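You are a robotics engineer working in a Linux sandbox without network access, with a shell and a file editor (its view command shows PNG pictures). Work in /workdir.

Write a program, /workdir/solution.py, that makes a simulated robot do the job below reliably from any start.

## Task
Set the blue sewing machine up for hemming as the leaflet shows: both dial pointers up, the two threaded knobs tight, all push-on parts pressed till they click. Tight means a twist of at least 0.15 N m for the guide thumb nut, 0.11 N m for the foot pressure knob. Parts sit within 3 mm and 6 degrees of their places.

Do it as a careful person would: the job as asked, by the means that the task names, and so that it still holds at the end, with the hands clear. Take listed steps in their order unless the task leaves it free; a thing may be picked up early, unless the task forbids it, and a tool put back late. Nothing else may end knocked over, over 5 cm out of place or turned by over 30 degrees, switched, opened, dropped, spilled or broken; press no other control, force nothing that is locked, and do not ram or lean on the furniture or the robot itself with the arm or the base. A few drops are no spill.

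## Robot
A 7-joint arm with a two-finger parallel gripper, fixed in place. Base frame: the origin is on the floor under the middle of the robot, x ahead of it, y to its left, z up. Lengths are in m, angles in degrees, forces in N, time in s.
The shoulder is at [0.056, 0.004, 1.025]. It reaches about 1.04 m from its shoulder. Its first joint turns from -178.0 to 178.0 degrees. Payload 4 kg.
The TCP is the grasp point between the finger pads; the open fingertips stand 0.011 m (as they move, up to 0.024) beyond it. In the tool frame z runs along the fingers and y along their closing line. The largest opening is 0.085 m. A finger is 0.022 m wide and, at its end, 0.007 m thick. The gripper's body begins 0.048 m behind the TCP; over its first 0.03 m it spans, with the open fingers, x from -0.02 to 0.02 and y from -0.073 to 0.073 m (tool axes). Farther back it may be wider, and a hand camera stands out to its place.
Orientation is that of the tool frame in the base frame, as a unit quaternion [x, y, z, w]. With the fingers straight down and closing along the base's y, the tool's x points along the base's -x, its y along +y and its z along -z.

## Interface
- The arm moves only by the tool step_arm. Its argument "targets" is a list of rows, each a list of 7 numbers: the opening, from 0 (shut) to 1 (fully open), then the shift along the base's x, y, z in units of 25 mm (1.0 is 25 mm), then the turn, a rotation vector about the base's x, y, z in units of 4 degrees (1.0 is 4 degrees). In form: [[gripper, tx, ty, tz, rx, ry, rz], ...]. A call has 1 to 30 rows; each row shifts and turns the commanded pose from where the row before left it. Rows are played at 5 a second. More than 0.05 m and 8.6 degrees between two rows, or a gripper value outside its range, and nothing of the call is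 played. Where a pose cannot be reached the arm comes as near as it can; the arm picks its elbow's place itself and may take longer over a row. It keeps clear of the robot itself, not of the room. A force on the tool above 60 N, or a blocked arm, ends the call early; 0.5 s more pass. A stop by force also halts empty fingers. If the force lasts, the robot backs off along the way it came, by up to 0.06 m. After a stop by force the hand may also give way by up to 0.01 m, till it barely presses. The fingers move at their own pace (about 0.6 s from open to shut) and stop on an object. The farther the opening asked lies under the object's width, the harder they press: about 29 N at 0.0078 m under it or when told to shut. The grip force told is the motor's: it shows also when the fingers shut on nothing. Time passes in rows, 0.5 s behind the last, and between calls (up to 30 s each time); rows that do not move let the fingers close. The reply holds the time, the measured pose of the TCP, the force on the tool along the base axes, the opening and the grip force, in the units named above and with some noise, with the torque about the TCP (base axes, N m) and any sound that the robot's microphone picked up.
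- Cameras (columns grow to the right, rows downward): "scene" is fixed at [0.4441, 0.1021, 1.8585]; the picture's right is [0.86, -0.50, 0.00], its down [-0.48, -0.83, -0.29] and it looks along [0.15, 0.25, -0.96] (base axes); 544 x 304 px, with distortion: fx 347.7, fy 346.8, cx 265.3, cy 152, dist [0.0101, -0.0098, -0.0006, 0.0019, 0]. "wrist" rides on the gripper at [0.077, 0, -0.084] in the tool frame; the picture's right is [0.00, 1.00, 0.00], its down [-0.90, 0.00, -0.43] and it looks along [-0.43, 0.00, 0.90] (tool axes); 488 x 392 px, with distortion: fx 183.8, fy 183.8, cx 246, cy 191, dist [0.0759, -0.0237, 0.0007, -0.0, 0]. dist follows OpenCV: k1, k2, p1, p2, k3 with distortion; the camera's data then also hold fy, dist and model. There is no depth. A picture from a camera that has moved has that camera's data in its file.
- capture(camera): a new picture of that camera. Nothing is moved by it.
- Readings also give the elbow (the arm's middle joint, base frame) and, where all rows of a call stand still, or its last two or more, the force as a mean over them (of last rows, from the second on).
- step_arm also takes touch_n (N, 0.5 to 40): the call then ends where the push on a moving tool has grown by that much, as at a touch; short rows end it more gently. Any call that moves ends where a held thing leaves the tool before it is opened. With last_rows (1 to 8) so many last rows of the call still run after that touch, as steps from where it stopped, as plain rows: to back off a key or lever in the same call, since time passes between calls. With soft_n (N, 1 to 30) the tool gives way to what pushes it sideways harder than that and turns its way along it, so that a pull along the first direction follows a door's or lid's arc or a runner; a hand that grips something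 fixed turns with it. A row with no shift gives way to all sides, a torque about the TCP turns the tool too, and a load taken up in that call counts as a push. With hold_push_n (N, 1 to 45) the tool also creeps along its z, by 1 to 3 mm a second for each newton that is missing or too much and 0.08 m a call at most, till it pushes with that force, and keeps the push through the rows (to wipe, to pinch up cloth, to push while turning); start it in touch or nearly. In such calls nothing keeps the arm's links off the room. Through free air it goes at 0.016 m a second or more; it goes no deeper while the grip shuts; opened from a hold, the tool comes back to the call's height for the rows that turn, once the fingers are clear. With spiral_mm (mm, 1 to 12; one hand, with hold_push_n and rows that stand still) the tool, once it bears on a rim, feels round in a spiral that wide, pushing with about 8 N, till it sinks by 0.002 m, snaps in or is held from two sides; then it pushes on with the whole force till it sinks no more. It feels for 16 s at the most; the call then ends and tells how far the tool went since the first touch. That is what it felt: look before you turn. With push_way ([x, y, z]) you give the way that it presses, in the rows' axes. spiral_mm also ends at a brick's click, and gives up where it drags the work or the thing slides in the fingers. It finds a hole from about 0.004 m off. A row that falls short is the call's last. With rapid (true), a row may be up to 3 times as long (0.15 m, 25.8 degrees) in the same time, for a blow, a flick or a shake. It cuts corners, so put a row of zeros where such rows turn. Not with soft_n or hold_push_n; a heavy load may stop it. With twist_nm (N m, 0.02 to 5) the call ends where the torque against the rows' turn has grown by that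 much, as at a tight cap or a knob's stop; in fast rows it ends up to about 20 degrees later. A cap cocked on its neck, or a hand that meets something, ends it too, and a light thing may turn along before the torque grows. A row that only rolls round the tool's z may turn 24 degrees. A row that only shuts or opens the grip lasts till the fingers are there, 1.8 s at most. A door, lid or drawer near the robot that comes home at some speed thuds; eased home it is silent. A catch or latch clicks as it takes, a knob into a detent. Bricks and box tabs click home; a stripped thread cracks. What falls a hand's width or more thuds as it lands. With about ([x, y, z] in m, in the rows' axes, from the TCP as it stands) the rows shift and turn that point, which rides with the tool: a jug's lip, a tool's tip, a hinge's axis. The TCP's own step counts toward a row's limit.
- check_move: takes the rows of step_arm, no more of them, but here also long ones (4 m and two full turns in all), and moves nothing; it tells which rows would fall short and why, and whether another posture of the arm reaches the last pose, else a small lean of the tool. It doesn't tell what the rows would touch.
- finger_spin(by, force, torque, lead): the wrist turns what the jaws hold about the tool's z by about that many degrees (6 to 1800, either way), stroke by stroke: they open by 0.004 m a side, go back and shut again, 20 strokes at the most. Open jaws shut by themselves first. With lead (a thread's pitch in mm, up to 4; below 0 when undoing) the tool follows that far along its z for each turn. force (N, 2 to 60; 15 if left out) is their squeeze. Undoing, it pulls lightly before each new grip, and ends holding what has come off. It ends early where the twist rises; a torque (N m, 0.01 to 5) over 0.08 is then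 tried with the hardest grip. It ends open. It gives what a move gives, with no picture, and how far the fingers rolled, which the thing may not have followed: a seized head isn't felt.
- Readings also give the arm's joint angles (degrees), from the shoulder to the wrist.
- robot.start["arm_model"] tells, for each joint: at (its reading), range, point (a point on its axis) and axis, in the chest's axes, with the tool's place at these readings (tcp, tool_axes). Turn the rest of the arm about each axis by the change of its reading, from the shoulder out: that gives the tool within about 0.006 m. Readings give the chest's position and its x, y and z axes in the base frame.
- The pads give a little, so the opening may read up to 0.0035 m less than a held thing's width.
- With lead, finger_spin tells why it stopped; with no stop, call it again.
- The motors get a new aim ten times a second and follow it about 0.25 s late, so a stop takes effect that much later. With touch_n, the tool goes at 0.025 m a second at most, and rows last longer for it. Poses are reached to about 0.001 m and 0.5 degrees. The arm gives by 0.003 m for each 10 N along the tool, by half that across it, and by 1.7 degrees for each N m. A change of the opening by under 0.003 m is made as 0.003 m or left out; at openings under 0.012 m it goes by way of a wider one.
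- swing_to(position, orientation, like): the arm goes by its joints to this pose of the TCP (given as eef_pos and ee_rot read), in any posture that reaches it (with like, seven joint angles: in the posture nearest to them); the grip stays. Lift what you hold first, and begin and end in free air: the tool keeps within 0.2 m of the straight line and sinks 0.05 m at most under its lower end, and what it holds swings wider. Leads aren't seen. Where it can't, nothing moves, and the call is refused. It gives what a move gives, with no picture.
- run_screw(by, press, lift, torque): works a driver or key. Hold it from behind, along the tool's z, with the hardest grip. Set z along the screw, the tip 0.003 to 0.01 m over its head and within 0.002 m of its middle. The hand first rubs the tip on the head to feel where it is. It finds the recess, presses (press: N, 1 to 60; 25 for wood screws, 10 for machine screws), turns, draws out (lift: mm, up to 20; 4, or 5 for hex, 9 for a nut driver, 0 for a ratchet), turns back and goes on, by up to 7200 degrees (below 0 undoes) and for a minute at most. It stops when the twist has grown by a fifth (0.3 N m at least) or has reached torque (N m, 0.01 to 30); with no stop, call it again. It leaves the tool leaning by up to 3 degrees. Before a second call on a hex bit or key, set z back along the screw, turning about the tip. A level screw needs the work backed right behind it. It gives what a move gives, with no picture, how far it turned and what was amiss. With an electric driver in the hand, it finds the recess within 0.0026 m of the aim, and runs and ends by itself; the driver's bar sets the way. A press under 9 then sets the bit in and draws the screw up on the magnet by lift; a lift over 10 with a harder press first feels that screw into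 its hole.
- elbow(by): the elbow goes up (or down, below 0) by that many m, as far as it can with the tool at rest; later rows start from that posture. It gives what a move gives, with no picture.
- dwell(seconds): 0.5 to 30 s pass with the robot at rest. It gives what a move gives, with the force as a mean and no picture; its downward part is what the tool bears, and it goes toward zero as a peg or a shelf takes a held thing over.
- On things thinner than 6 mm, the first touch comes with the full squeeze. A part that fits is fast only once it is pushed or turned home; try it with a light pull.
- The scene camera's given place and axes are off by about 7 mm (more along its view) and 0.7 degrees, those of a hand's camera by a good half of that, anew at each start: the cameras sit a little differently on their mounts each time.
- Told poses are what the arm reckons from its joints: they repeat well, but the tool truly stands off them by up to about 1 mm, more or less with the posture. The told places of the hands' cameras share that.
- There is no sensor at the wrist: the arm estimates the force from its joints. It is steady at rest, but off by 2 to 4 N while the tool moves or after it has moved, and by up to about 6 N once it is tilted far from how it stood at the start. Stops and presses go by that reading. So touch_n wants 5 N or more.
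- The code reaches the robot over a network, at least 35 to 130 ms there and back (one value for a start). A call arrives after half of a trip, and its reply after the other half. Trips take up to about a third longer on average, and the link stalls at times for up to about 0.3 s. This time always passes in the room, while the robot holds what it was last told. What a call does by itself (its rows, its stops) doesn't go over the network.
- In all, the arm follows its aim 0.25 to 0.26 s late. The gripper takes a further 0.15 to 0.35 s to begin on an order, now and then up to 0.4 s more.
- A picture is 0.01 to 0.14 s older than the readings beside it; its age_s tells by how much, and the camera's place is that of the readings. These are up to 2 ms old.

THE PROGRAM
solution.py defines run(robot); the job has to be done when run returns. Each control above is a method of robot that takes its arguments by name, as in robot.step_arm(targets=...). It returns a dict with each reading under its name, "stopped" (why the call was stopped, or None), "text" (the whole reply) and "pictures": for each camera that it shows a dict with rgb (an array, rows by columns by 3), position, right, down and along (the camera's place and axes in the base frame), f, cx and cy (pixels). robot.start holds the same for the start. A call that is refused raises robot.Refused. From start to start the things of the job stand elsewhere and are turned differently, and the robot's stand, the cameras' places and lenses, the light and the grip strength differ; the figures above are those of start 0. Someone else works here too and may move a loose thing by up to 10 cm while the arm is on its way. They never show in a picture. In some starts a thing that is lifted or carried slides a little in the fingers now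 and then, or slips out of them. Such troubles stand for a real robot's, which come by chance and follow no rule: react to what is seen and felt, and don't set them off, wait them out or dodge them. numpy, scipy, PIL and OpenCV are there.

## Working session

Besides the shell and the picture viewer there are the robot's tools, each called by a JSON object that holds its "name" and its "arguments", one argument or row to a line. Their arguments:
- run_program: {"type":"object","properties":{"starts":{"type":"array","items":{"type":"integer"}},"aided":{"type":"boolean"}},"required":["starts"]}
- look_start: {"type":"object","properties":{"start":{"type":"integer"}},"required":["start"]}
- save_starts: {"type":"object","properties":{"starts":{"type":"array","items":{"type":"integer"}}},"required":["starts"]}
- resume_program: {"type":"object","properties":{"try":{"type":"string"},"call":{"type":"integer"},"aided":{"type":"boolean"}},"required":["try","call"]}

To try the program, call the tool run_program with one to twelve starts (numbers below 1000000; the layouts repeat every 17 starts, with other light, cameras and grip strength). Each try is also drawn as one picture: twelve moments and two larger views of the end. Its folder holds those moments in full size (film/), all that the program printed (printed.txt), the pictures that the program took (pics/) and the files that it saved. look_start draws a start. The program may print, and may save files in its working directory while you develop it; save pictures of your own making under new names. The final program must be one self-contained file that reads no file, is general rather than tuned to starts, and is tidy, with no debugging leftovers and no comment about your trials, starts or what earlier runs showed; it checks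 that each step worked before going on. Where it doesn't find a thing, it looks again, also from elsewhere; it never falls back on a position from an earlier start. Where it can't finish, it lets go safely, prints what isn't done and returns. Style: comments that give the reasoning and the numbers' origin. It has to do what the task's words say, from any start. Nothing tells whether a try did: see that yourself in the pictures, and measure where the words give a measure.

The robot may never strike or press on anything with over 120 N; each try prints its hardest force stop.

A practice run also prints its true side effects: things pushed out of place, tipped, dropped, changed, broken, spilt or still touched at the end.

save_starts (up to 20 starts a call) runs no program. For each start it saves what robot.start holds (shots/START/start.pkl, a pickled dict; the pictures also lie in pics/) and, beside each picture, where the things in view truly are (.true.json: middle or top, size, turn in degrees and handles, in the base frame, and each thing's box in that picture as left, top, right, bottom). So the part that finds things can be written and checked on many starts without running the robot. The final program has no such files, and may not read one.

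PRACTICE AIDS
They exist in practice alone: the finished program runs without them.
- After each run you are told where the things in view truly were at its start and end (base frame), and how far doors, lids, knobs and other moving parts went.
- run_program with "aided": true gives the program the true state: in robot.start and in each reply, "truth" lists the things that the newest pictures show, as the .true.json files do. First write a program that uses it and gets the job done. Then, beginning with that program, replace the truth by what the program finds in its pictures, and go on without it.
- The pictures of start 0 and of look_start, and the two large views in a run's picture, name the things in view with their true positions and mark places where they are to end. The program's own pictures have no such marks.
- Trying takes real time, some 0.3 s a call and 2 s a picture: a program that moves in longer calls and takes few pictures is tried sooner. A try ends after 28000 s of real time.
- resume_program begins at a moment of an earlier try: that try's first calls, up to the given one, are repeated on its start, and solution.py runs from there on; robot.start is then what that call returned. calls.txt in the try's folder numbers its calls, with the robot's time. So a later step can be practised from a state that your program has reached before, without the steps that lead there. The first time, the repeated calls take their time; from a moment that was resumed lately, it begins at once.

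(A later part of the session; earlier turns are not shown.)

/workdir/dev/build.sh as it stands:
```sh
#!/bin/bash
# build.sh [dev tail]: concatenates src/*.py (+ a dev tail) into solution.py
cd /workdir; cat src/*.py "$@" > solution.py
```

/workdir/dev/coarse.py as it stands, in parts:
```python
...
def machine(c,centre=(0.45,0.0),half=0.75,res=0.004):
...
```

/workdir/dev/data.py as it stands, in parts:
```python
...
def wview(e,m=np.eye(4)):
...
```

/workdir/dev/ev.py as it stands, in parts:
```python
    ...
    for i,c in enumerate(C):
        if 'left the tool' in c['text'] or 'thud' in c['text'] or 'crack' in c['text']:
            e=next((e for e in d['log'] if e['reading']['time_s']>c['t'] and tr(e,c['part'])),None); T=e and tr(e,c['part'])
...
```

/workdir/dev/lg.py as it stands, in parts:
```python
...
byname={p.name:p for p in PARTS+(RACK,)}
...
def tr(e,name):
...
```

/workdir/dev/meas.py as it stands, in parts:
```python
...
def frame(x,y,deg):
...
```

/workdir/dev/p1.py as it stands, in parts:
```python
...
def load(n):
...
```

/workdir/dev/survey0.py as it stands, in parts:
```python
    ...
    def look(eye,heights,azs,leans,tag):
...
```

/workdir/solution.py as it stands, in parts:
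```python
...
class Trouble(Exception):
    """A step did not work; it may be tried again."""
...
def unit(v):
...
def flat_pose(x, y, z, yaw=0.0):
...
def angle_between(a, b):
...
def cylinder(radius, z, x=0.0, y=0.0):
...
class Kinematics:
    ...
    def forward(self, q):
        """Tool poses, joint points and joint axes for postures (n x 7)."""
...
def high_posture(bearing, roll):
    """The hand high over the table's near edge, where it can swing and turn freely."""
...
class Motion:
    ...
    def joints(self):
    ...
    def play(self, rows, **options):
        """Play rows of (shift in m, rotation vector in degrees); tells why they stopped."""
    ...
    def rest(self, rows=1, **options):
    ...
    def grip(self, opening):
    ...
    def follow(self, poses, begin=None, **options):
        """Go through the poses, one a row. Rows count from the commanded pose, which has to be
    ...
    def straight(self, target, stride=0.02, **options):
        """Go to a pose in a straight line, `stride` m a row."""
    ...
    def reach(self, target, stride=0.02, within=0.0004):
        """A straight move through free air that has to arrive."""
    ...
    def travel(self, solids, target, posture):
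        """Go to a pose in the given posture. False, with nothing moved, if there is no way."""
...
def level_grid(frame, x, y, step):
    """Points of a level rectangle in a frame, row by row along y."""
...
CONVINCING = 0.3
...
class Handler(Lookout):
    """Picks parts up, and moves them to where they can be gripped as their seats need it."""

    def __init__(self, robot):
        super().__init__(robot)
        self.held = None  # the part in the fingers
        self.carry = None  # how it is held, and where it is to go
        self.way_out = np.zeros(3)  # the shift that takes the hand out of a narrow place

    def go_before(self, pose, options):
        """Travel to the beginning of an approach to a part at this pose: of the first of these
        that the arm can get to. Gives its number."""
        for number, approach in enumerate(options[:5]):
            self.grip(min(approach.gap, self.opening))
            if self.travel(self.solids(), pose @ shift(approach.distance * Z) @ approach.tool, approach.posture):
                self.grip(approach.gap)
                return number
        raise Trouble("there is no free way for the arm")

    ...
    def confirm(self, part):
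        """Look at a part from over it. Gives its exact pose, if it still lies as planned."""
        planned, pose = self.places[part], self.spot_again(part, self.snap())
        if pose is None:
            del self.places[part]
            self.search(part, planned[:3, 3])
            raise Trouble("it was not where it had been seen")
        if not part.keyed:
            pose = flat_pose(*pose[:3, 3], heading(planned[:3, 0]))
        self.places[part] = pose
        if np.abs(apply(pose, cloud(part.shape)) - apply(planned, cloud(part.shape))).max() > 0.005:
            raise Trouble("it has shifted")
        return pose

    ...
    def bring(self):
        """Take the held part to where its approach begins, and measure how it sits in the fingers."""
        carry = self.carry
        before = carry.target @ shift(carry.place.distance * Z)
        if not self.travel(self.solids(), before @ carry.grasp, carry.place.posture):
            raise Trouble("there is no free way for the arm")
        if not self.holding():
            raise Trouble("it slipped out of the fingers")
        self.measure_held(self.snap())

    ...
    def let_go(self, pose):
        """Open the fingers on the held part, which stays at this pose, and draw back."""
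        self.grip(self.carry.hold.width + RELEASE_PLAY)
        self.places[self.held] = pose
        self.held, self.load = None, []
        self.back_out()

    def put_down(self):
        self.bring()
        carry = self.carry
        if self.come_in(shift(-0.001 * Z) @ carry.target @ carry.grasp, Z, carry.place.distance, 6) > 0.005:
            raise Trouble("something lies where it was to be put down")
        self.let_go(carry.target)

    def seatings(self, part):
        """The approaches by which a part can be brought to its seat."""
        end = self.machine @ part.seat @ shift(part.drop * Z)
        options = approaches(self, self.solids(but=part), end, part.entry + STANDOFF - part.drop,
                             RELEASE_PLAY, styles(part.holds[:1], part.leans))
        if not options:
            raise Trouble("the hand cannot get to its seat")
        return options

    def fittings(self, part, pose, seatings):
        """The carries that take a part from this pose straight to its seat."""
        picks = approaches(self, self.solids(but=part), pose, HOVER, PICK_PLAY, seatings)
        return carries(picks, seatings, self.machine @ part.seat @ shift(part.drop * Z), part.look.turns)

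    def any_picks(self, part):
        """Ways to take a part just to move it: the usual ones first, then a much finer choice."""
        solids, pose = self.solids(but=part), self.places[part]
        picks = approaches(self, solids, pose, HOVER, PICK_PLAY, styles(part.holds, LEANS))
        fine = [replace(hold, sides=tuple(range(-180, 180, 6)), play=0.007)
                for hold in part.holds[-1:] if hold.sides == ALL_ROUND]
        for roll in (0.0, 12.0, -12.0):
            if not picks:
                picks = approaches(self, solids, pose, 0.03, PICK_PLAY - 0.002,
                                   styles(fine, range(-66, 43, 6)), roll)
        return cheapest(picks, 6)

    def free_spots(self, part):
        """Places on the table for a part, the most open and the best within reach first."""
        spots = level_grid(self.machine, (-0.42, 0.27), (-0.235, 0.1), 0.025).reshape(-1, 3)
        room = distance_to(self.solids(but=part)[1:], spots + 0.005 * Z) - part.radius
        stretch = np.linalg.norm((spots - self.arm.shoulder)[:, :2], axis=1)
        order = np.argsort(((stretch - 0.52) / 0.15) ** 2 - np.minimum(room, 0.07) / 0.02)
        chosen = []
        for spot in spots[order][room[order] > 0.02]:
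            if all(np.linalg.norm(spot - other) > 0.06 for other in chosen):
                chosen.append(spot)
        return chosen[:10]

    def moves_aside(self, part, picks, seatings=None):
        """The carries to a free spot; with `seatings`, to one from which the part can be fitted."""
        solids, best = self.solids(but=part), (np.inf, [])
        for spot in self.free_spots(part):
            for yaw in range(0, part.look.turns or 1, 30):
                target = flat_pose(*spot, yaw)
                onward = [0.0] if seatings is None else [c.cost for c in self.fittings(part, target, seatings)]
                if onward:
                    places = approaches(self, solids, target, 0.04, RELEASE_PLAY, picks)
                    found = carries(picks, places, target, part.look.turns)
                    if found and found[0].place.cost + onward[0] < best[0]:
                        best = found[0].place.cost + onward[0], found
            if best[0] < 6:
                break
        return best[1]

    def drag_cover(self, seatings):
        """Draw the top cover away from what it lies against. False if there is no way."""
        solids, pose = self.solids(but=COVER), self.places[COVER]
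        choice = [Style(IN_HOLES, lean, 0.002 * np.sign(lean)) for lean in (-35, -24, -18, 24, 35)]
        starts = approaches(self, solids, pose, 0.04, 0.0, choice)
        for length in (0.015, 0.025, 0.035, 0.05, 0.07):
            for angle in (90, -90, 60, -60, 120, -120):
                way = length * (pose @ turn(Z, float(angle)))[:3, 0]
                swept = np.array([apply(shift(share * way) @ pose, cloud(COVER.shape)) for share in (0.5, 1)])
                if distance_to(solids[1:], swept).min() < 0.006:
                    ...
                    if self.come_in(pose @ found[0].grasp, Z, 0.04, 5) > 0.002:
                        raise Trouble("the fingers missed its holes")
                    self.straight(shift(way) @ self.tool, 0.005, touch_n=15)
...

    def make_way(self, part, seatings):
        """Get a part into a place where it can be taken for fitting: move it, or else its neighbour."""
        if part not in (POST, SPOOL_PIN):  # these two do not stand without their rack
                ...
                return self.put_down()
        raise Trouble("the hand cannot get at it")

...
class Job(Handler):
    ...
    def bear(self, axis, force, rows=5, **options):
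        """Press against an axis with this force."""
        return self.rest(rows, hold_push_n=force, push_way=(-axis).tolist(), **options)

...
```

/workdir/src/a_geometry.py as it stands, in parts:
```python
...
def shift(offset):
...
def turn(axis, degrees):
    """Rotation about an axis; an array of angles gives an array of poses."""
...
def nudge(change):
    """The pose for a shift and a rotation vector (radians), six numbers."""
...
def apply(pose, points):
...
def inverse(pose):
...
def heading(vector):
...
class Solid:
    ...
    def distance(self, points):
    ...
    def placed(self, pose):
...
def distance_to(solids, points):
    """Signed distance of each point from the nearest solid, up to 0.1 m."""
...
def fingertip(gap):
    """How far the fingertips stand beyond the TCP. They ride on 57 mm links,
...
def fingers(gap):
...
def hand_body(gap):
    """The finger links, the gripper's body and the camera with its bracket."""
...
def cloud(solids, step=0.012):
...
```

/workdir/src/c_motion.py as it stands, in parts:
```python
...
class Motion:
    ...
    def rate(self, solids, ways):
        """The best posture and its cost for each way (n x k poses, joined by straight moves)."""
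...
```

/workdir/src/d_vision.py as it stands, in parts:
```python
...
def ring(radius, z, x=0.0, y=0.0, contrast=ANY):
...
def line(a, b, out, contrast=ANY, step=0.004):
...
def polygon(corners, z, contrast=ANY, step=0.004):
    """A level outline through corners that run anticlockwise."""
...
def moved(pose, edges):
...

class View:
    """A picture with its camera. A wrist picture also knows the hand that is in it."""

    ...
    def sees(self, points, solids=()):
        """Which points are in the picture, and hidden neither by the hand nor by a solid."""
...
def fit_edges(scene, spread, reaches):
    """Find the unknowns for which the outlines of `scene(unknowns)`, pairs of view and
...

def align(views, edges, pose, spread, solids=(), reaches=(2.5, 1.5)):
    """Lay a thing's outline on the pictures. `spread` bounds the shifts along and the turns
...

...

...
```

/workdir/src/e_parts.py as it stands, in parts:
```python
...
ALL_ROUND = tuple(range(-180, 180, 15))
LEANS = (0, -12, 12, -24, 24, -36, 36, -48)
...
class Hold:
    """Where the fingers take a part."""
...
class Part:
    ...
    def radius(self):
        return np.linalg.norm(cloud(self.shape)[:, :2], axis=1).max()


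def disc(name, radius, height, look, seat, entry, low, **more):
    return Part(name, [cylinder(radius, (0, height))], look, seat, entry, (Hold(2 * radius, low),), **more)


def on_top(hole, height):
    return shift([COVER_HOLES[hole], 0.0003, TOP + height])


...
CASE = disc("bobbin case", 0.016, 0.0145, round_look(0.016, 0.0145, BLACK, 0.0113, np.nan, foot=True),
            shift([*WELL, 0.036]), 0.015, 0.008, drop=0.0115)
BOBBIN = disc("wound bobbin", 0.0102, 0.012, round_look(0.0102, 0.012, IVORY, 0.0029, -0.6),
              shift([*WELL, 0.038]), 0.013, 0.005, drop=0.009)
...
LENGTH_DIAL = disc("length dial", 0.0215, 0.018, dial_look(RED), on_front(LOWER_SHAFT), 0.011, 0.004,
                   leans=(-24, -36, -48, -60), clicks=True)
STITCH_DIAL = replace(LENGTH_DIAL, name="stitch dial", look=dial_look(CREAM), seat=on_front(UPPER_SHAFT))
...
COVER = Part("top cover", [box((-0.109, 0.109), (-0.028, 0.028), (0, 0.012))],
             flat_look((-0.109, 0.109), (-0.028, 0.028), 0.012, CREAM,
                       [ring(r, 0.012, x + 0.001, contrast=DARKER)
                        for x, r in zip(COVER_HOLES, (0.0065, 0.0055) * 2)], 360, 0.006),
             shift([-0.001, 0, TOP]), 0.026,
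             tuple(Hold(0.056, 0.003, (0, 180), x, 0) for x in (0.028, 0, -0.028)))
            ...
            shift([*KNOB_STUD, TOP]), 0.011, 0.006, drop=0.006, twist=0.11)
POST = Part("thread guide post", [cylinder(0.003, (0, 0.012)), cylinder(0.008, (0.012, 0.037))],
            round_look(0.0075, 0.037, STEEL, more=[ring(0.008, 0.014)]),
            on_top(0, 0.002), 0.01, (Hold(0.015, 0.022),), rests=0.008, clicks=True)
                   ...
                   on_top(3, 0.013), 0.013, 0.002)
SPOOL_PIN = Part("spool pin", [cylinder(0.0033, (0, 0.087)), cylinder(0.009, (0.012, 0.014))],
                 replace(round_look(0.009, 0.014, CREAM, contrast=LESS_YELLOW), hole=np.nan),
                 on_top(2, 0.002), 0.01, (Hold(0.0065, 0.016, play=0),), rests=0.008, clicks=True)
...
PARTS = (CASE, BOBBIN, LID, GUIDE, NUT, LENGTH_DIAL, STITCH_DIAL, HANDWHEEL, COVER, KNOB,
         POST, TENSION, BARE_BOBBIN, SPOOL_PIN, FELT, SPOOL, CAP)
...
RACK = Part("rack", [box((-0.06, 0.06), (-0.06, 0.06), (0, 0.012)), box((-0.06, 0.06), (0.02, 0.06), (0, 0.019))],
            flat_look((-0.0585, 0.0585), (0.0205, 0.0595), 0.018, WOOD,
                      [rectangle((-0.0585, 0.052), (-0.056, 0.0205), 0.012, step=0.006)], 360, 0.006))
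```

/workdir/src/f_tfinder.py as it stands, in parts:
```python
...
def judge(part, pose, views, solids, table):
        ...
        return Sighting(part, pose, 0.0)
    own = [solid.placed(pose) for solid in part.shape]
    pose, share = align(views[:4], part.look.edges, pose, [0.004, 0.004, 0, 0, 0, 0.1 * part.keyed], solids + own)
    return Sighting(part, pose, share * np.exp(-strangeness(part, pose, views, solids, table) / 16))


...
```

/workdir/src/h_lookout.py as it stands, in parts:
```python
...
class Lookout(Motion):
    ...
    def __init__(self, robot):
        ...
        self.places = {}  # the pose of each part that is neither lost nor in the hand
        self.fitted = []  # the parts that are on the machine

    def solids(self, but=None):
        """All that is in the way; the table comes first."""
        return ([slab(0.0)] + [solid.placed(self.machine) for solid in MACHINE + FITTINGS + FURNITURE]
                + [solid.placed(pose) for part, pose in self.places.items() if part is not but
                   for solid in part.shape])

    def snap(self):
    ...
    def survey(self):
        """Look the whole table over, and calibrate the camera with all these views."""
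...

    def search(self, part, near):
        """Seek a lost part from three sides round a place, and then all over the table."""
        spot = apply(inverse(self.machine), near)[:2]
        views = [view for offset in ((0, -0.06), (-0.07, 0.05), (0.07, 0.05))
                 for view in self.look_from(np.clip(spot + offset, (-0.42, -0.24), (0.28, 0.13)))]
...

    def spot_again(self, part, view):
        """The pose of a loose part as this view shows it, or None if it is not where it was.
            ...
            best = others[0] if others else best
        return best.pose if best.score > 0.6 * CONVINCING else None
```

```bash
cd /workdir && cp -r src src_031 && cat > src/g_plan.py <<'E'


# ------------------------------------------------------------ choosing grips

HOVER = 0.055  # from this far over a part the wrist camera sees it beyond the fingertips
STANDOFF = 0.025  # a held part waits this far before its pin or socket
PICK_PLAY, RELEASE_PLAY = 0.01, 0.005  # how much wider than the part the fingers open


@dataclass(eq=False)
class Style:
    """How the hand stands on a part: its pose for each side from which it may come."""
    width: float
    sides: tuple
    grasps: np.ndarray
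    cost: float = 0.0


@dataclass
class Approach:
    """The hand coming in on a straight line."""
    cost: float
    tool: np.ndarray  # its pose at the end
    way: np.ndarray  # from there back to the beginning
    gap: float  # between the fingers
    posture: np.ndarray  # the joints at the beginning


@dataclass
class Carry:
    """One way to take a part from where it is to where it goes."""
    width: float
    pick: Approach
    place: Approach
    grasp: np.ndarray  # the tool in the frame of the part, once that is between the pads

    @property
    def cost(self):
        return self.pick.cost + self.place.cost

    @property
    def target(self):
        return self.place.tool @ inverse(self.grasp)


def styles(holds, leans):
    return [Style(hold.width, hold.sides, hold.grasps(lean, aside), (lean / 56) ** 2 + 2 * bool(aside))
            for hold in holds for lean in leans
            for aside in (0.0, hold.play, -hold.play)[:3 if hold.play and abs(lean) <= 30 else 1]]


def spun(grasp, width, turns=0):
    """The style of a grip that is already given, turned about z in all ways that `turns` allows."""
    sides = np.arange(0.0, 360, turns or 15)
    return Style(width, tuple(sides), turn(Z, sides) @ grasp)


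def approaches(motion, solids, frame, distance, play, choice, roll=0.0):
    """For each style and each side, the approach down the z of a part's frame, if there is one.
    Those that leave the hand little room cost more. With `roll`, one finger goes lower."""
    near = [solid for solid in solids[1:] if solid.distance(frame[:3, 3]) < 0.2 + distance]
    found = {}
    for style in choice:
        gap = style.width + play
        tips, body = cloud(fingers(gap), 0.006), cloud(hand_body(gap))
        pads = shift((fingertip(gap) - 0.005) * Z)
        grasps = style.grasps @ pads @ turn(X, roll) @ inverse(pads)
        ways = np.stack([frame @ shift(share * distance * Z) @ grasps for share in (1, 0.5, 0)], 1)
        q, costs = motion.rate(solids, ways)
        for k in np.flatnonzero(np.isfinite(costs)):
            room = distance_to(near + solids[:1], apply(ways[k], body)).min() - 0.003
            if room >= 0:
                room = min(room, distance_to(near + solids[:bool(roll)], apply(ways[k], tips)).min() + 0.0005)
            if room >= 0:
                cost = costs[k] + style.cost + 3 * max(0, 1 - room / 0.012) ** 2 + bool(roll)
                found.setdefault(style, {})[k] = Approach(cost, ways[k, -1], distance * frame[:3, 2], gap, q[k])
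    return found


def by_cost(things):
    return sorted(things, key=lambda thing: thing.cost)


def listed(options):
    """The approaches of all styles, the cheapest first."""
    return by_cost(approach for sides in options.values() for approach in sides.values())


def cheapest(options, count):
    """Keep only the styles with the cheapest approaches."""
    return dict(sorted(options.items(), key=lambda pair: min(a.cost for a in pair[1].values()))[:count])


def carries(picks, places, turns):
    """Join the approaches at both ends, the cheapest first. A part may be taken from one side
    and delivered from another if that turns it by a multiple of `turns`, or if `turns` is 0."""
    found = []
    for style in (style for style in picks if style in places):
        found += by_cost(Carry(style.width, pick, place, style.grasps[a])
                         for a, pick in picks[style].items() for b, place in places[style].items()
                         if (style.sides[b] - style.sides[a]) % (turns or 1) == 0)[:3]
    return by_cost(found)
E
```

```text
(no output)
```

```bash
cd /workdir && python3 - <<'E'
import re
s=open('src/d_vision.py').read()
s=s.replace('''class View:
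''','''def contour(solid, eye):
    """The outline of a solid as seen from `eye`: a box's edges, or a cylinder's rims and flanks."""
    x, y, z = solid.half
    if solid.rounding:
        eye = apply(inverse(solid.frame), eye)
        aside = np.degrees(np.arccos(x / max(x, np.hypot(*eye[:2]))))
        corners = x * turn(Z, heading(eye) + np.array([-aside, aside]))[:, :3, 0]
        edges = [ring(x, -z), ring(x, z)]
    else:
        corners = np.array([(-x, -y, 0), (x, -y, 0), (x, y, 0), (-x, y, 0)])
        edges = [polygon(corners[:, :2], height, step=0.003) for height in (-z, z)]
    if z > 0.003:
        edges += [line(corner - z * Z, corner + z * Z, corner, step=0.002) for corner in corners]
    return moved(solid.frame, np.vstack(edges))


class View:
''')
a=s.index('def align(')
s=s[:a]+'''def freedom(*spreads):
    """The moves for `align`: shifts along and turns (radians) about a thing's own axes."""
    return np.diag(spreads)[np.flatnonzero(spreads)]


def align(views, outline_from, pose, moves, solids=(), reaches=(2.5, 1.5)):
    """Lay a thing's outline, which may depend on where it is seen from, on the pictures. `moves`
    are the likely changes of its pose. Gives the pose and the share of the outline that fits."""
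    shown = [(view, outline_from(apply(inverse(pose), view.eye))) for view in views]
    shown = [(view, edges[view.sees(moved(pose, edges)[:, 0], solids)]) for view, edges in shown]
    shown = [(view, seen) for view, seen in shown if len(seen) >= 6]
    if not shown:
        return pose, 0.0

    def scene(values):
        return [(view, moved(pose @ nudge(values @ moves), seen)) for view, seen in shown]

    values, shares = fit_edges(scene, np.ones(len(moves)), reaches)
    return pose @ nudge(values @ moves), np.average(shares, weights=[len(seen) for _, seen in shown])
'''
open('src/d_vision.py','w').write(s)
s=open('src/f_tfinder.py').read()
s=s.replace('''    own = [solid.placed(pose) for solid in part.shape]
    pose, share = align(views[:4], part.look.edges, pose, [0.004, 0.004, 0, 0, 0, 0.1 * part.keyed], solids + own)
''','''    pose, share = align(views[:4], lambda eye: part.look.edges, pose,
                        freedom(0.004, 0.004, 0, 0, 0, 0.1 * part.keyed), solids + part.at(pose))
''')
open('src/f_tfinder.py','w').write(s)
s=open('src/e_parts.py').read()
s=s.replace('''        return np.linalg.norm(cloud(self.shape)[:, :2], axis=1).max()
''','''        return np.linalg.norm(cloud(self.shape)[:, :2], axis=1).max()

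    def at(self, pose):
        return [solid.placed(pose) for solid in self.shape]

    def outline(self, eye):
        """All its edges as seen from a point of its frame: those of its solids, and its markings."""
        inside = distance_to(self.shape, self.look.edges[:, 0] + 0.0015 * self.look.edges[:, 2] - 0.0005 * Z) < 0
        return np.vstack([self.look.edges[inside]] + [contour(solid, eye) for solid in self.shape])
''')
open('src/e_parts.py','w').write(s)
E
sed -i 's/def disc(name/def disc(name/' src/e_parts.py; grep -n "placed(" src/[fhij]_*.py | grep -n shape
```

```text
6:src/h_lookout.py:102:                + [solid.placed(self.places[part]) for part in self.fitted for solid in part.shape])
7:src/i_handler.py:66:        self.load = [solid.placed(inverse(carry.grasp)) for solid in part.shape]
8:src/i_handler.py:192:        gaps = {other: distance_to([solid.placed(self.places[other]) for solid in other.shape], points).min()
```

```bash
cd /workdir && python3 - <<'E'
s=open('src/g_plan.py').read()
a=s.index('@dataclass\nclass Carry'); b=s.index('def styles(')
s=s[:a]+'''@dataclass
class Carry:
    """One way to take a part, with the approaches by which it can then be delivered."""
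    width: float
    grasp: np.ndarray  # the tool in the frame of the part, once that is between the pads
    pick: Approach
    places: list  # the cheapest first

    @property
    def cost(self):
        return self.pick.cost + self.places[0].cost


'''+s[b:]
a=s.index('    found = []\n    for style in (style for style in picks')
s=s[:a]+'''    found = []
    for style in (style for style in picks if style in places):
        joined = [Carry(style.width, style.grasps[a], pick,
                        by_cost(place for b, place in places[style].items()
                                if (style.sides[b] - style.sides[a]) % (turns or 1) == 0))
                  for a, pick in picks[style].items()]
        found += by_cost(carry for carry in joined if carry.places)[:3]
    return by_cost(found)
'''
open('src/g_plan.py','w').write(s)

s=open('src/h_lookout.py').read()
s=s.replace('''                + [solid.placed(pose) for part, pose in self.places.items() if part is not but
                   for solid in part.shape])''','''                + [solid for part, pose in self.places.items() if part is not but for solid in part.at(pose)])''')
s=s.replace('''[solid.placed(self.places[part]) for part in self.fitted for solid in part.shape])''','''[solid for part in self.fitted for solid in part.at(self.places[part])])''')
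s=s.replace('''        self.fitted = []  # the parts that are on the machine
''','''        self.last_seen = {}  # where each lost part went missing
        self.fitted = []  # the parts that are on the machine
''')
s=s.replace('''    def search(self, part, near):
        """Seek a lost part from three sides round a place, and then all over the table."""
        spot = apply(inverse(self.machine), near)[:2]
''','''    def lose(self, part, where):
        self.places.pop(part, None)
        self.last_seen[part] = where
        if part in self.fitted:
            self.fitted.remove(part)

    def search(self, part):
        """Seek a lost part from three sides round where it went missing, and then all over the table."""
        spot = apply(inverse(self.machine), self.last_seen.get(part, self.machine[:3, 3]))[:2]
''')
open('src/h_lookout.py','w').write(s)

s=open('src/e_parts.py').read()
s=s.replace('''[cylinder(0.003, (0, 0.012)), cylinder(0.008, (0.012, 0.037))],''','''
            [cylinder(0.003, (0, 0.012)), cylinder(0.008, (0.012, 0.014)),
             cylinder(0.004, (0.014, 0.03)), cylinder(0.0075, (0.03, 0.037))],''').replace('"thread guide post", \n','"thread guide post",\n')
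s=s.replace('''[cylinder(0.0033, (0, 0.087)), cylinder(0.009, (0.012, 0.014))],''','''
                 [cylinder(0.003, (0, 0.012)), cylinder(0.009, (0.012, 0.014)),
                  cylinder(0.0033, (0.014, 0.075)), cylinder(0.002, (0.075, 0.087))],''').replace('"spool pin", \n','"spool pin",\n')
open('src/e_parts.py','w').write(s)
E
cat > src/i_handler.py <<'E'


# ---------------------------------------------------------- handling the parts

# Fingertip corners in two of the top cover's holes can draw it over the table.
IN_HOLES = Hold(0.061, 0.009, (-90, 90), -0.01, 0, on_corner=True)


def measure_in_hand(part, grasp, view):
    """The tool's pose in the frame of a held part, from a picture of it. The pads leave it free
    to slide and to tip between them. One camera cannot tell a slide along its line of sight, so
    a slide is put down mostly to the part's axis, along which it hung."""
    pose = view.tool @ inverse(grasp)
    closing, middle = grasp[:3, 1], apply(grasp, [0, 0, 0.012])
    across = np.cross(closing, unit(apply(inverse(pose), view.eye) - middle))
    slide = unit(across + 6 * across[2] * Z)
    slide /= slide @ across
    moves = [np.r_[0.002 * slide, 0, 0, 0], np.r_[0.0005 * closing, 0, 0, 0]]
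    if part in (LENGTH_DIAL, STITCH_DIAL):
        moves.append(np.r_[0, 0, 0, 0.05 * Z])
    tipping = 0.03 * np.r_[np.cross(middle, closing), closing]

    def fit(pose, moves, reaches):
        return align([view], part.outline, pose, np.array(moves), part.at(pose), reaches)

    offsets = np.arange(-3, 3.1) * 0.002
    fits = [fit(pose @ shift(offset * slide), moves, (2, 1.5)) for offset in offsets]
    # Of two fits that are nearly as good, the smaller slide is the likelier.
    best, share = max(fits, key=lambda fit: fit[1] - 25 * np.linalg.norm(fit[0][:3, 3] - pose[:3, 3]))
    tipped, tipped_share = fit(best, moves + [tipping], (3, 2, 1.5))
    if tipped_share > share + 0.08:
        best, share = tipped, tipped_share
    return inverse(best) @ view.tool if share > 0.3 else grasp


class Handler(Lookout):
    """Picks parts up, and moves them to where they can be gripped as their seats need it."""

    def __init__(self, robot):
        super().__init__(robot)
        self.held = None  # the part in the fingers
        self.carry = None  # how it is held, and where it can go
        self.origin = None  # its pose before it was taken
        self.way_out = np.zeros(3)  # the shift that takes the hand out of a narrow place
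        self.setbacks = 0  # with the present part
        self.chance = np.random.default_rng(0)

    def call(self, control, **arguments):
        """Any reply may show that the held part is gone."""
        stopped = super().call(control, **arguments)
        if self.held and ("left the tool" in self.reading["text"] or not self.holding()):
            self.lose(self.held, self.tool[:3, 3])
            self.held, self.load = None, []
            self.grip(self.carry.width + RELEASE_PLAY)
            raise Trouble("it slipped out of the fingers")
        return stopped

    def holding(self):
        """The pads give a little, so the gap may read up to 3.5 mm under the part's width."""
        return -min(0.004, 0.7 * self.carry.width) < self.gap - self.carry.width < 0.003

    def varied(self, options):
        """The cheapest options first; after setbacks, dearer ones get their turn as well."""
        return sorted(options, key=lambda option: option.cost + self.setbacks * self.chance.random())

    def go_before(self, options):
        """Travel to the beginning of the first of these approaches that the arm can get to."""
        for approach in options[:5]:
            if not self.held:
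                self.grip(min(approach.gap, self.opening))
            if self.travel(self.solids(), shift(approach.way) @ approach.tool, approach.posture):
                if not self.held:
                    self.grip(approach.gap)
                return approach
        raise Trouble("there is no free way for the arm")

    def come_in(self, target, way, touch=8, early=0.012, beyond=0.0):
        """Go to a tool pose against `way`, the last of it by touch. Gives how much is left."""
        axis, self.way_out = unit(way), way
        self.reach(shift(early * axis) @ target)
        self.straight(shift(-beyond * axis) @ target, 0.004, touch_n=touch)
        return (self.tool[:3, 3] - target[:3, 3]) @ axis

    def back_out(self):
        way, self.way_out = self.way_out, np.zeros(3)
        if way.any():
            self.straight(shift(way) @ self.tool)

    def bear(self, axis, force, rows=5, **options):
        """Press against an axis with this force."""
        return self.rest(rows, hold_push_n=force, push_way=(-axis).tolist(), **options)

    def confirm(self, part):
        """Look at a part from over it. If it still lies as planned, gives the small change
        from its planned to its exact pose."""
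        planned, pose = self.places[part], self.spot_again(part, self.snap())
        if pose is None:
            self.lose(part, planned[:3, 3])
            raise Trouble("it was not where it had been seen")
        self.places[part] = pose
        if np.abs(apply(pose, cloud(part.shape)) - apply(planned, cloud(part.shape))).max() > 0.005:
            raise Trouble("it has shifted")
        return pose @ inverse(planned)

    def pick(self, part, options):
        """Take a part by the best of these carries that the arm can get to."""
        options = self.varied(options)
        approach = self.go_before([carry.pick for carry in options])
        carry = next(carry for carry in options if carry.pick is approach)
        tool = self.confirm(part) @ approach.tool
        if self.come_in(tool, approach.way) > 0.003:
            self.lose(part, tool[:3, 3])
            raise Trouble("the fingers met something above it")
        self.grip(0.0)
        # The pads centre the part between them; along them it stays where the hand came to rest.
        off = (inverse(tool) @ self.tool)[:3, 3] * [1, 0, 1]
        self.held, self.carry = part, replace(carry, grasp=carry.grasp @ shift(off))
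        self.load = part.at(inverse(self.carry.grasp))
        self.origin = self.places.pop(part)
        self.back_out()
        self.carry.places = [replace(place, tool=place.tool @ shift(off)) for place in carry.places]

    def bring(self, places):
        """Take the held part to the beginning of one of these approaches, and measure how it sits
        in the fingers. Gives the pose at which it will end, and the way out from there."""
        approach, grasp = self.go_before(places), self.carry.grasp
        measured = measure_in_hand(self.held, grasp, self.snap())
        self.carry.places = [replace(place, tool=place.tool @ inverse(grasp) @ measured) for place in places]
        self.carry.grasp, self.load = measured, self.held.at(inverse(measured))
        return approach.tool @ inverse(grasp), approach.way

    def let_go(self, pose):
        """Open the fingers on the held part, which stays at this pose, and draw back."""
        self.places[self.held] = pose
        self.held, self.load = None, []
        self.grip(self.carry.width + RELEASE_PLAY)
        self.back_out()

    def put_down(self, places):
        target, way = self.bring(places)
        left = self.come_in(target @ self.carry.grasp, way, 6, beyond=0.001)
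        if left > 0.005 and self.held in (POST, SPOOL_PIN):
            self.bear(Z, 8, 10, spiral_mm=4)  # its peg has missed the hole in the rack
        elif left > 0.008:
            raise Trouble("something lies where it was to be put down")
        self.let_go(target)

    def put_back(self):
        self.put_down([replace(self.carry.pick, tool=self.origin @ self.carry.grasp)])

    def move(self, part, options):
        self.pick(part, options)
        self.put_down(self.carry.places)

    def seatings(self, part, choice=None):
        """The approaches by which a part can be brought to its seat."""
        end = self.machine @ part.seat @ shift(part.drop * Z)
        return approaches(self, self.solids(but=part), end, part.entry + STANDOFF - part.drop,
                          RELEASE_PLAY, choice or styles(part.holds[:1], part.leans))

    def fittings(self, part, pose, seatings):
        """The carries that take a part from this pose straight to its seat."""
        picks = approaches(self, self.solids(but=part), pose, HOVER, PICK_PLAY, seatings)
        return carries(picks, seatings, part.look.turns)

    def any_picks(self, part):
        """Ways to take a part just to move it: the usual ones first, then a much finer choice."""
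        solids, pose = self.solids(but=part), self.places[part]
        picks = approaches(self, solids, pose, HOVER, PICK_PLAY, styles(part.holds, LEANS))
        fine = [replace(hold, sides=tuple(range(-180, 180, 6)), play=0.007)
                for hold in part.holds[-1:] if hold.sides == ALL_ROUND]
        for roll in (0.0, 12.0, -12.0):
            if not picks:
                picks = approaches(self, solids, pose, 0.03, PICK_PLAY - 0.002,
                                   styles(fine, range(-66, 43, 6)), roll)
        return cheapest(picks, 6)

    def free_spots(self, part):
        """Places on the table for a part, the most open and the best within reach first."""
        spots = level_grid(self.machine, (-0.42, 0.27), (-0.235, 0.1), 0.025).reshape(-1, 3)
        room = distance_to(self.solids(but=part)[1:], spots + 0.005 * Z) - part.radius
        stretch = np.linalg.norm((spots - self.arm.shoulder)[:, :2], axis=1)
        order = np.argsort(((stretch - 0.52) / 0.15) ** 2 - np.minimum(room, 0.07) / 0.02)
        chosen = []
        for spot in spots[order][room[order] > 0.02]:
            if all(np.linalg.norm(spot - other) > 0.06 for other in chosen):
                chosen.append(spot)
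        return chosen[:10]

    def moves_aside(self, part, picks, seatings=None):
        """The carries to a free spot; with `seatings`, to one from which the part can be fitted."""
        solids, best = self.solids(but=part), (np.inf, [])
        for spot in self.free_spots(part):
            for yaw in range(0, part.look.turns or 1, 30):
                target = flat_pose(*spot, yaw)
                onward = [0.0] if seatings is None else [c.cost for c in self.fittings(part, target, seatings)]
                if onward:
                    places = approaches(self, solids, target, 0.04, RELEASE_PLAY, picks)
                    found = carries(picks, places, part.look.turns)
                    if found and found[0].places[0].cost + onward[0] < best[0]:
                        best = found[0].places[0].cost + onward[0], found
            if best[0] < 6:
                break
        return best[1]

    def cover_drags(self, seatings):
        """Ways to draw the top cover to where it can be gripped, the shortest first."""
        solids, pose = self.solids(but=COVER), self.places[COVER]
        choice = [Style(IN_HOLES.width, IN_HOLES.sides, IN_HOLES.grasps(lean, 0.002 * np.sign(lean)))
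                  for lean in (-24, 24, -18, -35, 35)]
        starts = approaches(self, solids, pose, 0.04, 0.0, choice)
        for length in (0.015, 0.025, 0.035, 0.05, 0.07):
            for angle in (90, -90, 60, -60, 120, -120):
                way = length * (pose @ turn(Z, float(angle)))[:3, 0]
                swept = np.array([apply(shift(share * way) @ pose, cloud(COVER.shape)) for share in (0.5, 1)])
                if distance_to(solids[1:], swept).min() > 0.006:
                    ends = approaches(self, solids, shift(way) @ pose, 0.04, 0.0, starts)
                    # The fingers have to lean the way they pull, or they would ride up out of the holes.
                    found = [carry for carry in carries(starts, ends, 360) if carry.pick.tool[:3, 2] @ way < 0]
                    end = shift(way - 0.003 * unit(way)) @ pose
                    if found and any(carry.cost < 5 for carry in self.fittings(COVER, end, seatings)):
                        yield found[0].pick, way

    def drag_cover(self, approach, way):
        self.go_before([approach])
        tool = self.confirm(COVER) @ approach.tool
        if self.come_in(tool, approach.way, 5) > 0.002:
            raise Trouble("the fingers missed its holes")
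        self.straight(shift(way) @ self.tool, 0.005, touch_n=15)
        self.places[COVER] = shift((self.tool - tool)[:3, 3] * [1, 1, 0]) @ self.places[COVER]
        self.back_out()

    def make_way(self, part, seatings):
        """Get a part into a place where it can be taken for fitting: move it, or else its neighbour."""
        if part not in (POST, SPOOL_PIN):  # these two do not stand without their rack
            found = self.moves_aside(part, self.any_picks(part), cheapest(seatings, 4))
            if found:
                return self.move(part, found)
        for drag in self.cover_drags(seatings) if part is COVER else ():
            return self.drag_cover(*drag)
        points = apply(self.places[part], cloud(part.shape))
        gaps = {other: distance_to(other.at(pose), points).min() for other, pose in self.places.items()
                if other not in (part, RACK, POST, SPOOL_PIN, *self.fitted)}
        for other in sorted((other for other in gaps if gaps[other] < 0.08), key=gaps.get):
            found = self.moves_aside(other, self.any_picks(other))
            if found:
                return self.move(other, found)
        raise Trouble("the hand cannot get at it")

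    def fetch(self, part):
        """Take a part so that it can be fitted."""
        for _ in range(4):
            seatings = self.seatings(part)
            if not seatings:
                raise Trouble("the hand cannot get to its seat")
            found = self.fittings(part, self.places[part], seatings)
            if found:
                return self.pick(part, found)
            self.make_way(part, seatings)
        raise Trouble("the hand cannot get at it")
E
cat > src/j_job.py <<'E'


# ------------------------------------------------------------------ the job

PITCH = 0.001  # of both threads, which are six turns long
STROKE_STEP = 7.5  # degrees a row


def seen_on_axis(part, pose, view, solids):
    """How far a part is seen over this pose, given that a pin holds it on that axis, and the
    share of its outline that fits."""
    towards = apply(inverse(pose), view.eye)
    aside = np.r_[0.001 * unit(np.cross(Z, towards)), 0, 0, 0]
    fits = [align([view], part.outline, pose @ shift(height * Z), np.array([0.003 * np.eye(6)[2], aside]),
                  solids + part.at(pose @ shift(height * Z))) for height in (0, 0.003, -0.003)]
    found, share = max(fits, key=lambda fit: fit[1])
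    return (inverse(pose) @ found)[2, 3], share


class Job(Handler):
    """Fits the parts one after the other."""

    def __init__(self, robot):
        super().__init__(robot)
        self.done = []

    @property
    def clicked(self):
        return "snap" in self.heard

    def wiggle(self, axis, angle, force):
        """Turn the held part about its axis while leaning on it, which frees it where it binds."""
        middle = (self.tool @ inverse(self.carry.grasp))[:3, 3]
        self.play(np.tile(np.r_[0, 0, 0, axis * angle / 3], (3, 1)), hold_push_n=force,
                  push_way=(-axis).tolist(), about=(middle - self.tool[:3, 3]).tolist())

    def insert(self, part):
        """Slide the held part onto its pin or into its socket, and let go of it."""
        target, way = self.bring(self.varied(self.carry.places))
        end, axis, entry = target @ self.carry.grasp, unit(way), part.entry - part.drop

        def left():
            return (self.tool[:3, 3] - end[:3, 3]) @ axis

        self.heard = ""
        beyond = 0.0 if part in (CASE, BOBBIN) else 0.0015  # these two hang free until they drop
        if self.come_in(end, way, 7, entry + 0.006, beyond) > max(entry - 0.003, 0.002):
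            self.bear(axis, 25 if part.clicks else 8, 10, spiral_mm=4)
            if left() > max(entry - 0.002, 0.002) and not self.clicked:
                raise Trouble("it does not go in")
        if part.clicks:
            # Push fits need up to 24 N, and the force reading is up to 4 N off.
            for force in (12, 20, 27, 32):
                if not self.clicked and left() > -0.003:
                    self.bear(axis, force)
        else:
            for angle in (1, -2, 3, -4, 2) if part.keyed else ():
                if left() > 0.0015:
                    self.wiggle(axis, angle, 7)
            if left() > 0.0015:
                self.bear(axis, 9)
        if abs(self.force @ axis) > 5:
            self.bear(axis, 2, 2)  # a bent arm would spring forward as the fingers open
        self.fitted.append(part)
        self.let_go(target @ shift(-part.drop * Z))

    def press(self, part, forces):
        """Press a part home with the shut fingertips."""
        pose = self.places[part]
        tips = styles([Hold(0.0, part.height, play=0, on_corner=True)], LEANS)
        approach = self.go_before(self.varied(listed(approaches(self, self.solids(but=part), pose, 0.035, 0.0, tips))))
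        self.come_in(approach.tool, approach.way, 7, beyond=0.002)
        for force in forces:
            if not self.clicked:
                self.bear(pose[:3, 2], force)
        self.bear(pose[:3, 2], 2, 2)
        self.back_out()

    def stroke_plan(self, part):
        """The longest turn that the hand can give a knob: the tool's poses along it, clockwise and
        with the knob right down, and the approach to the first of them."""
        seat, solids = self.machine @ part.seat, self.solids(but=part)
        hold = replace(part.holds[0], sides=tuple(np.arange(180, -180, -STROKE_STEP)), play=0)
        options = approaches(self, solids, seat, 0.03, 0.008, styles([hold], (0, -12, 12, -24, 24, 30, -36)))
        for rows in range(12, 3, -1):
            runs = [[sides.get((first + k) % len(hold.sides)) for k in range(rows + 1)]
                    for sides in options.values() for first in sides]
            runs = [run for run in runs if all(run)]
            if runs:
                strokes = np.array([[approach.tool for approach in run] for run in runs])
                postures, costs = self.rate(solids, strokes[:, ::2])
                costs += [max(approach.cost for approach in run) for run in runs]
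                best = (costs + self.setbacks * self.chance.random(len(costs))).argmin()
                if costs[best] < 8 or (np.isfinite(costs[best]) and rows <= 6):
                    return strokes[best], replace(runs[best][0], posture=postures[best])
        raise Trouble("the hand has no room to turn it")

    def screw(self, part):
        """Run a knob down its thread and tighten it. The arm's torque reading is too rough to stop
        by, so the fingers serve as a clutch: they slip on the knob at 0.17 N m or more. It is
        tight once the camera shows that a whole turn of the hand took it no deeper."""
        seat = self.machine @ part.seat
        stroke, approach = self.stroke_plan(part)
        sweep = STROKE_STEP * (len(stroke) - 1)
        self.go_before([approach])
        height = part.drop
        self.come_in(shift(height * Z) @ stroke[0], approach.way)
        seen = [seen_on_axis(part, shift(height * Z) @ seat, self.snap(), [])[0] + height]
        for _ in range(10):
            for _ in range(round(360 / sweep)):
                begin = self.tool
                self.grip(0.0)
                heights = np.maximum(height - np.linspace(0, PITCH * sweep / 360, len(stroke)), 0)
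                if self.follow((shift(heights[:, None] * Z) @ stroke)[1:], begin):
                    raise Trouble("the hand was stopped as it turned")
                self.after_stroke(part)
                height = heights[-1]
                self.grip(approach.gap)
                self.follow(shift(height * Z) @ stroke[np.r_[len(stroke) - 3:0:-2, 0, 0]], rapid=True)
            seen.append(seen_on_axis(part, shift(seen[-1] * Z) @ seat, self.snap(), [])[0] + seen[-1])
            self.report(part, seen)
            if height == 0 and seen[-2] - seen[-1] < 0.3 * PITCH and seen[-1] < 0.003:
                return self.back_out()
        raise Trouble("it does not run down its thread")

    def after_stroke(self, part):
        pass

    def report(self, part, seen):
        pass

    def sits(self, part):
        self.snap()
        return True

    def fit(self, part):
        if not self.held and part not in self.places:
            self.search(part)
        if part not in self.fitted:
            if not self.held:
                self.fetch(part)
            self.insert(part)
        if not self.sits(part):
            self.lose(part, self.places[part][:3, 3])
            raise Trouble("it does not sit in its place")
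        if part.clicks and not self.clicked:
            self.press(part, (20, 32))
            if not self.clicked:
                raise Trouble("no click was heard")
        if part.twist:
            self.screw(part)

    def get_clear(self):
        """After a setback: leave the narrow place, and put back what is still in the fingers."""
        if not self.held and self.opening == 0 and self.gap > 0.002:
            self.grip(self.gap + RELEASE_PLAY)
        self.back_out()
        if self.held:
            self.put_back()

    def see_through(self, part):
        """Fit a part, with a few more tries after setbacks. False if it could not be done."""
        for self.setbacks in range(7):
            try:
                self.get_clear()
                self.fit(part)
                return True
            except Trouble as trouble:
                print(f"{part.name}: {trouble}")
        return False

    def run(self):
        self.survey()
        for part in PARTS:
            if not self.see_through(part):
                return
            self.done.append(part)
        posture = high_posture(self.joints[0], self.joints[6])
        self.travel(self.solids(), self.arm.forward(posture[None])[0][0], posture)


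def run(robot):
    Job(robot).run()
E
python3 - <<'E'
s=open('/workdir/src/h_lookout.py').read()
s=s.replace('''        return best.pose if best.score > 0.6 * CONVINCING else None''','''        if best.score < 0.6 * CONVINCING:
            return None
        return best.pose if part.keyed else flat_pose(*best.pose[:3, 3], heading(pose[:3, 0]))''')
open('/workdir/src/h_lookout.py','w').write(s)
E
dev/build.sh; export OMP_NUM_THREADS=1 OPENBLAS_NUM_THREADS=1; cat > dev/h4.py <<'E'
# h4.py run : measure_in_hand against truth (lateral, axial in mm; tilt)
from lg import *
import solution as S
for f in sorted(glob.glob(f'runs/{sys.argv[1]}_start*/log.pkl')):
    d=pickle.load(open(f,'rb')); n=f.split('start')[1][:-8]; out=[]; t=time.time()
    for i,e in enumerate(d['log']):
        T=e['held'] and tr(e,e['held'])
        if not T or not e['tag'].endswith('bring'): continue
        p=byname[e['held']]; v=wview(e,d['mount']); g=measure_in_hand(p,e['grasp'],v); cl=cloud(p.shape); mid=(cl.max(0)+cl.min(0))/2
        r=[]
        for G in (e['grasp'],g):
            P=v.tool@inverse(G); err=(apply(inverse(P),T['centre'])-mid)*1e3; r+=[err@np.cross(G[:3,1],Z),err[2],T['tilt']-angle_between(P[:3,2],Z)]
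        dg=inverse(g)@e['grasp']; yaw=heading((e['grasp']@inverse(g))[:3,0])
        out.append(f"{p.name.split()[-1][:5]}({r[0]:+.1f},{r[1]:+.1f},{r[2]:.0f}>"+("=" if g is e['grasp'] else f"{r[3]:+.1f},{r[4]:+.1f},{r[5]:.0f}")+(f" y{yaw:.0f}" if abs(yaw)>0.6 else '')+")")
    print(n,' '.join(out),round(time.time()-t))
E
python3 dev/h4.py 031
```

```text
17  0
22 case(+0.8,+0.5,-0>+0.1,+0.4,-0) bobbi(-0.5,+0.0,1>-0.5,-0.7,1) cover(-1.6,+0.3,-0>-1.7,-1.3,-0) guide(-2.1,-0.3,-0>-2.2,-0.9,-0) nut(-0.9,+0.2,-0>-1.0,-0.8,-0) dial(+0.9,+0.9,-0>+0.1,+3.0,-0 y5) dial(-0.8,+1.0,-0>+0.4,+1.2,-0 y-3) handw(-0.8,-0.0,0>-0.1,+0.1,0) cover(+0.0,-0.8,1>+0.0,-0.7,1) knob(-0.5,-0.1,-0>-0.3,+0.9,-0) post(-0.6,+0.1,-0>-0.5,+0.7,-0) wheel(+1.4,+0.0,-0>+1.3,-0.6,-0) bobbi(-0.8,-1.0,1>-0.7,-0.7,1) 1
26 case(+0.4,-0.2,-0>+0.9,-0.0,-0) bobbi(-0.3,-0.7,1>-0.3,-0.5,1) cover(+0.0,+0.9,1>-0.1,-0.8,1) guide(-0.4,-0.7,-0>-0.4,-0.7,-0) nut(-1.0,+0.3,1>-0.4,-0.6,-2) dial(+2.0,+0.8,-0>+1.0,+2.0,-0 y-3) dial(-0.1,+1.2,0>+0.3,+1.3,0 y1) handw(+0.0,-0.5,-0>+0.8,-0.3,-0) cover(+0.0,-0.2,-0>+0.0,-0.1,-0) knob(+0.4,-0.2,-0>+0.2,-1.8,-0) post(-0.2,-0.5,-0>-0.2,-0.4,-0) wheel(+0.4,+0.5,1>+0.6,+1.2,1) bobbi(+0.2,-0.6,-0>+0.1,-1.3,-0) 1
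27 case(-1.3,+0.5,-0>-0.7,+0.7,-0) bobbi(-0.7,+0.6,-0>+0.1,+0.7,-2) cover(+0.9,-1.6,2>+0.9,-1.5,2) guide(+0.6,-1.4,-0>+0.6,-0.7,-0) guide(+1.3,-1.4,5>+1.4,-0.5,5) nut(+0.6,+0.2,-0>+0.5,-0.9,-0) dial(+0.7,-0.2,-0>+1.1,-0.1,-0 y1) dial(-0.9,+1.5,-1>-1.1,+1.4,-1) handw(+0.2,+0.7,0>+0.5,+0.8,0) cover(-0.3,+0.1,1>-0.3,+0.2,1) knob(+0.4,-0.4,1>+0.0,+0.1,-2) post(-1.1,+0.2,-0>-0.8,+1.2,-0) wheel(-2.5,-0.2,-0>-1.6,+2.9,-0) bobbi(+0.8,+0.3,2>+0.8,+0.4,2) 1
30 case(+1.0,-0.8,1>+1.0,-0.7,1) bobbi(-0.8,-0.9,1>-0.7,-0.3,1) cover(+0.1,-2.1,3>+0.1,-1.6,3) guide(+0.7,-5.5,2>+2.2,-1.9,-3) nut(-0.1,-1.1,4>-0.1,-0.9,4) dial(+0.3,+1.1,0>+0.4,+1.2,0 y-2) dial(-1.0,-0.1,-0>+0.0,+1.8,-0 y-3) handw(-1.3,+0.7,0>-0.9,+0.2,0) cover(+0.3,-0.7,1>+0.3,-0.4,1) knob(+0.0,+0.3,-0>+0.1,-2.1,-2) post(-0.4,-0.5,-0>-0.3,+0.1,-0) wheel(+1.2,+0.3,-0>+1.2,+0.1,-0) bobbi(+0.4,-0.2,-0>+0.4,-0.2,-0) 0
```

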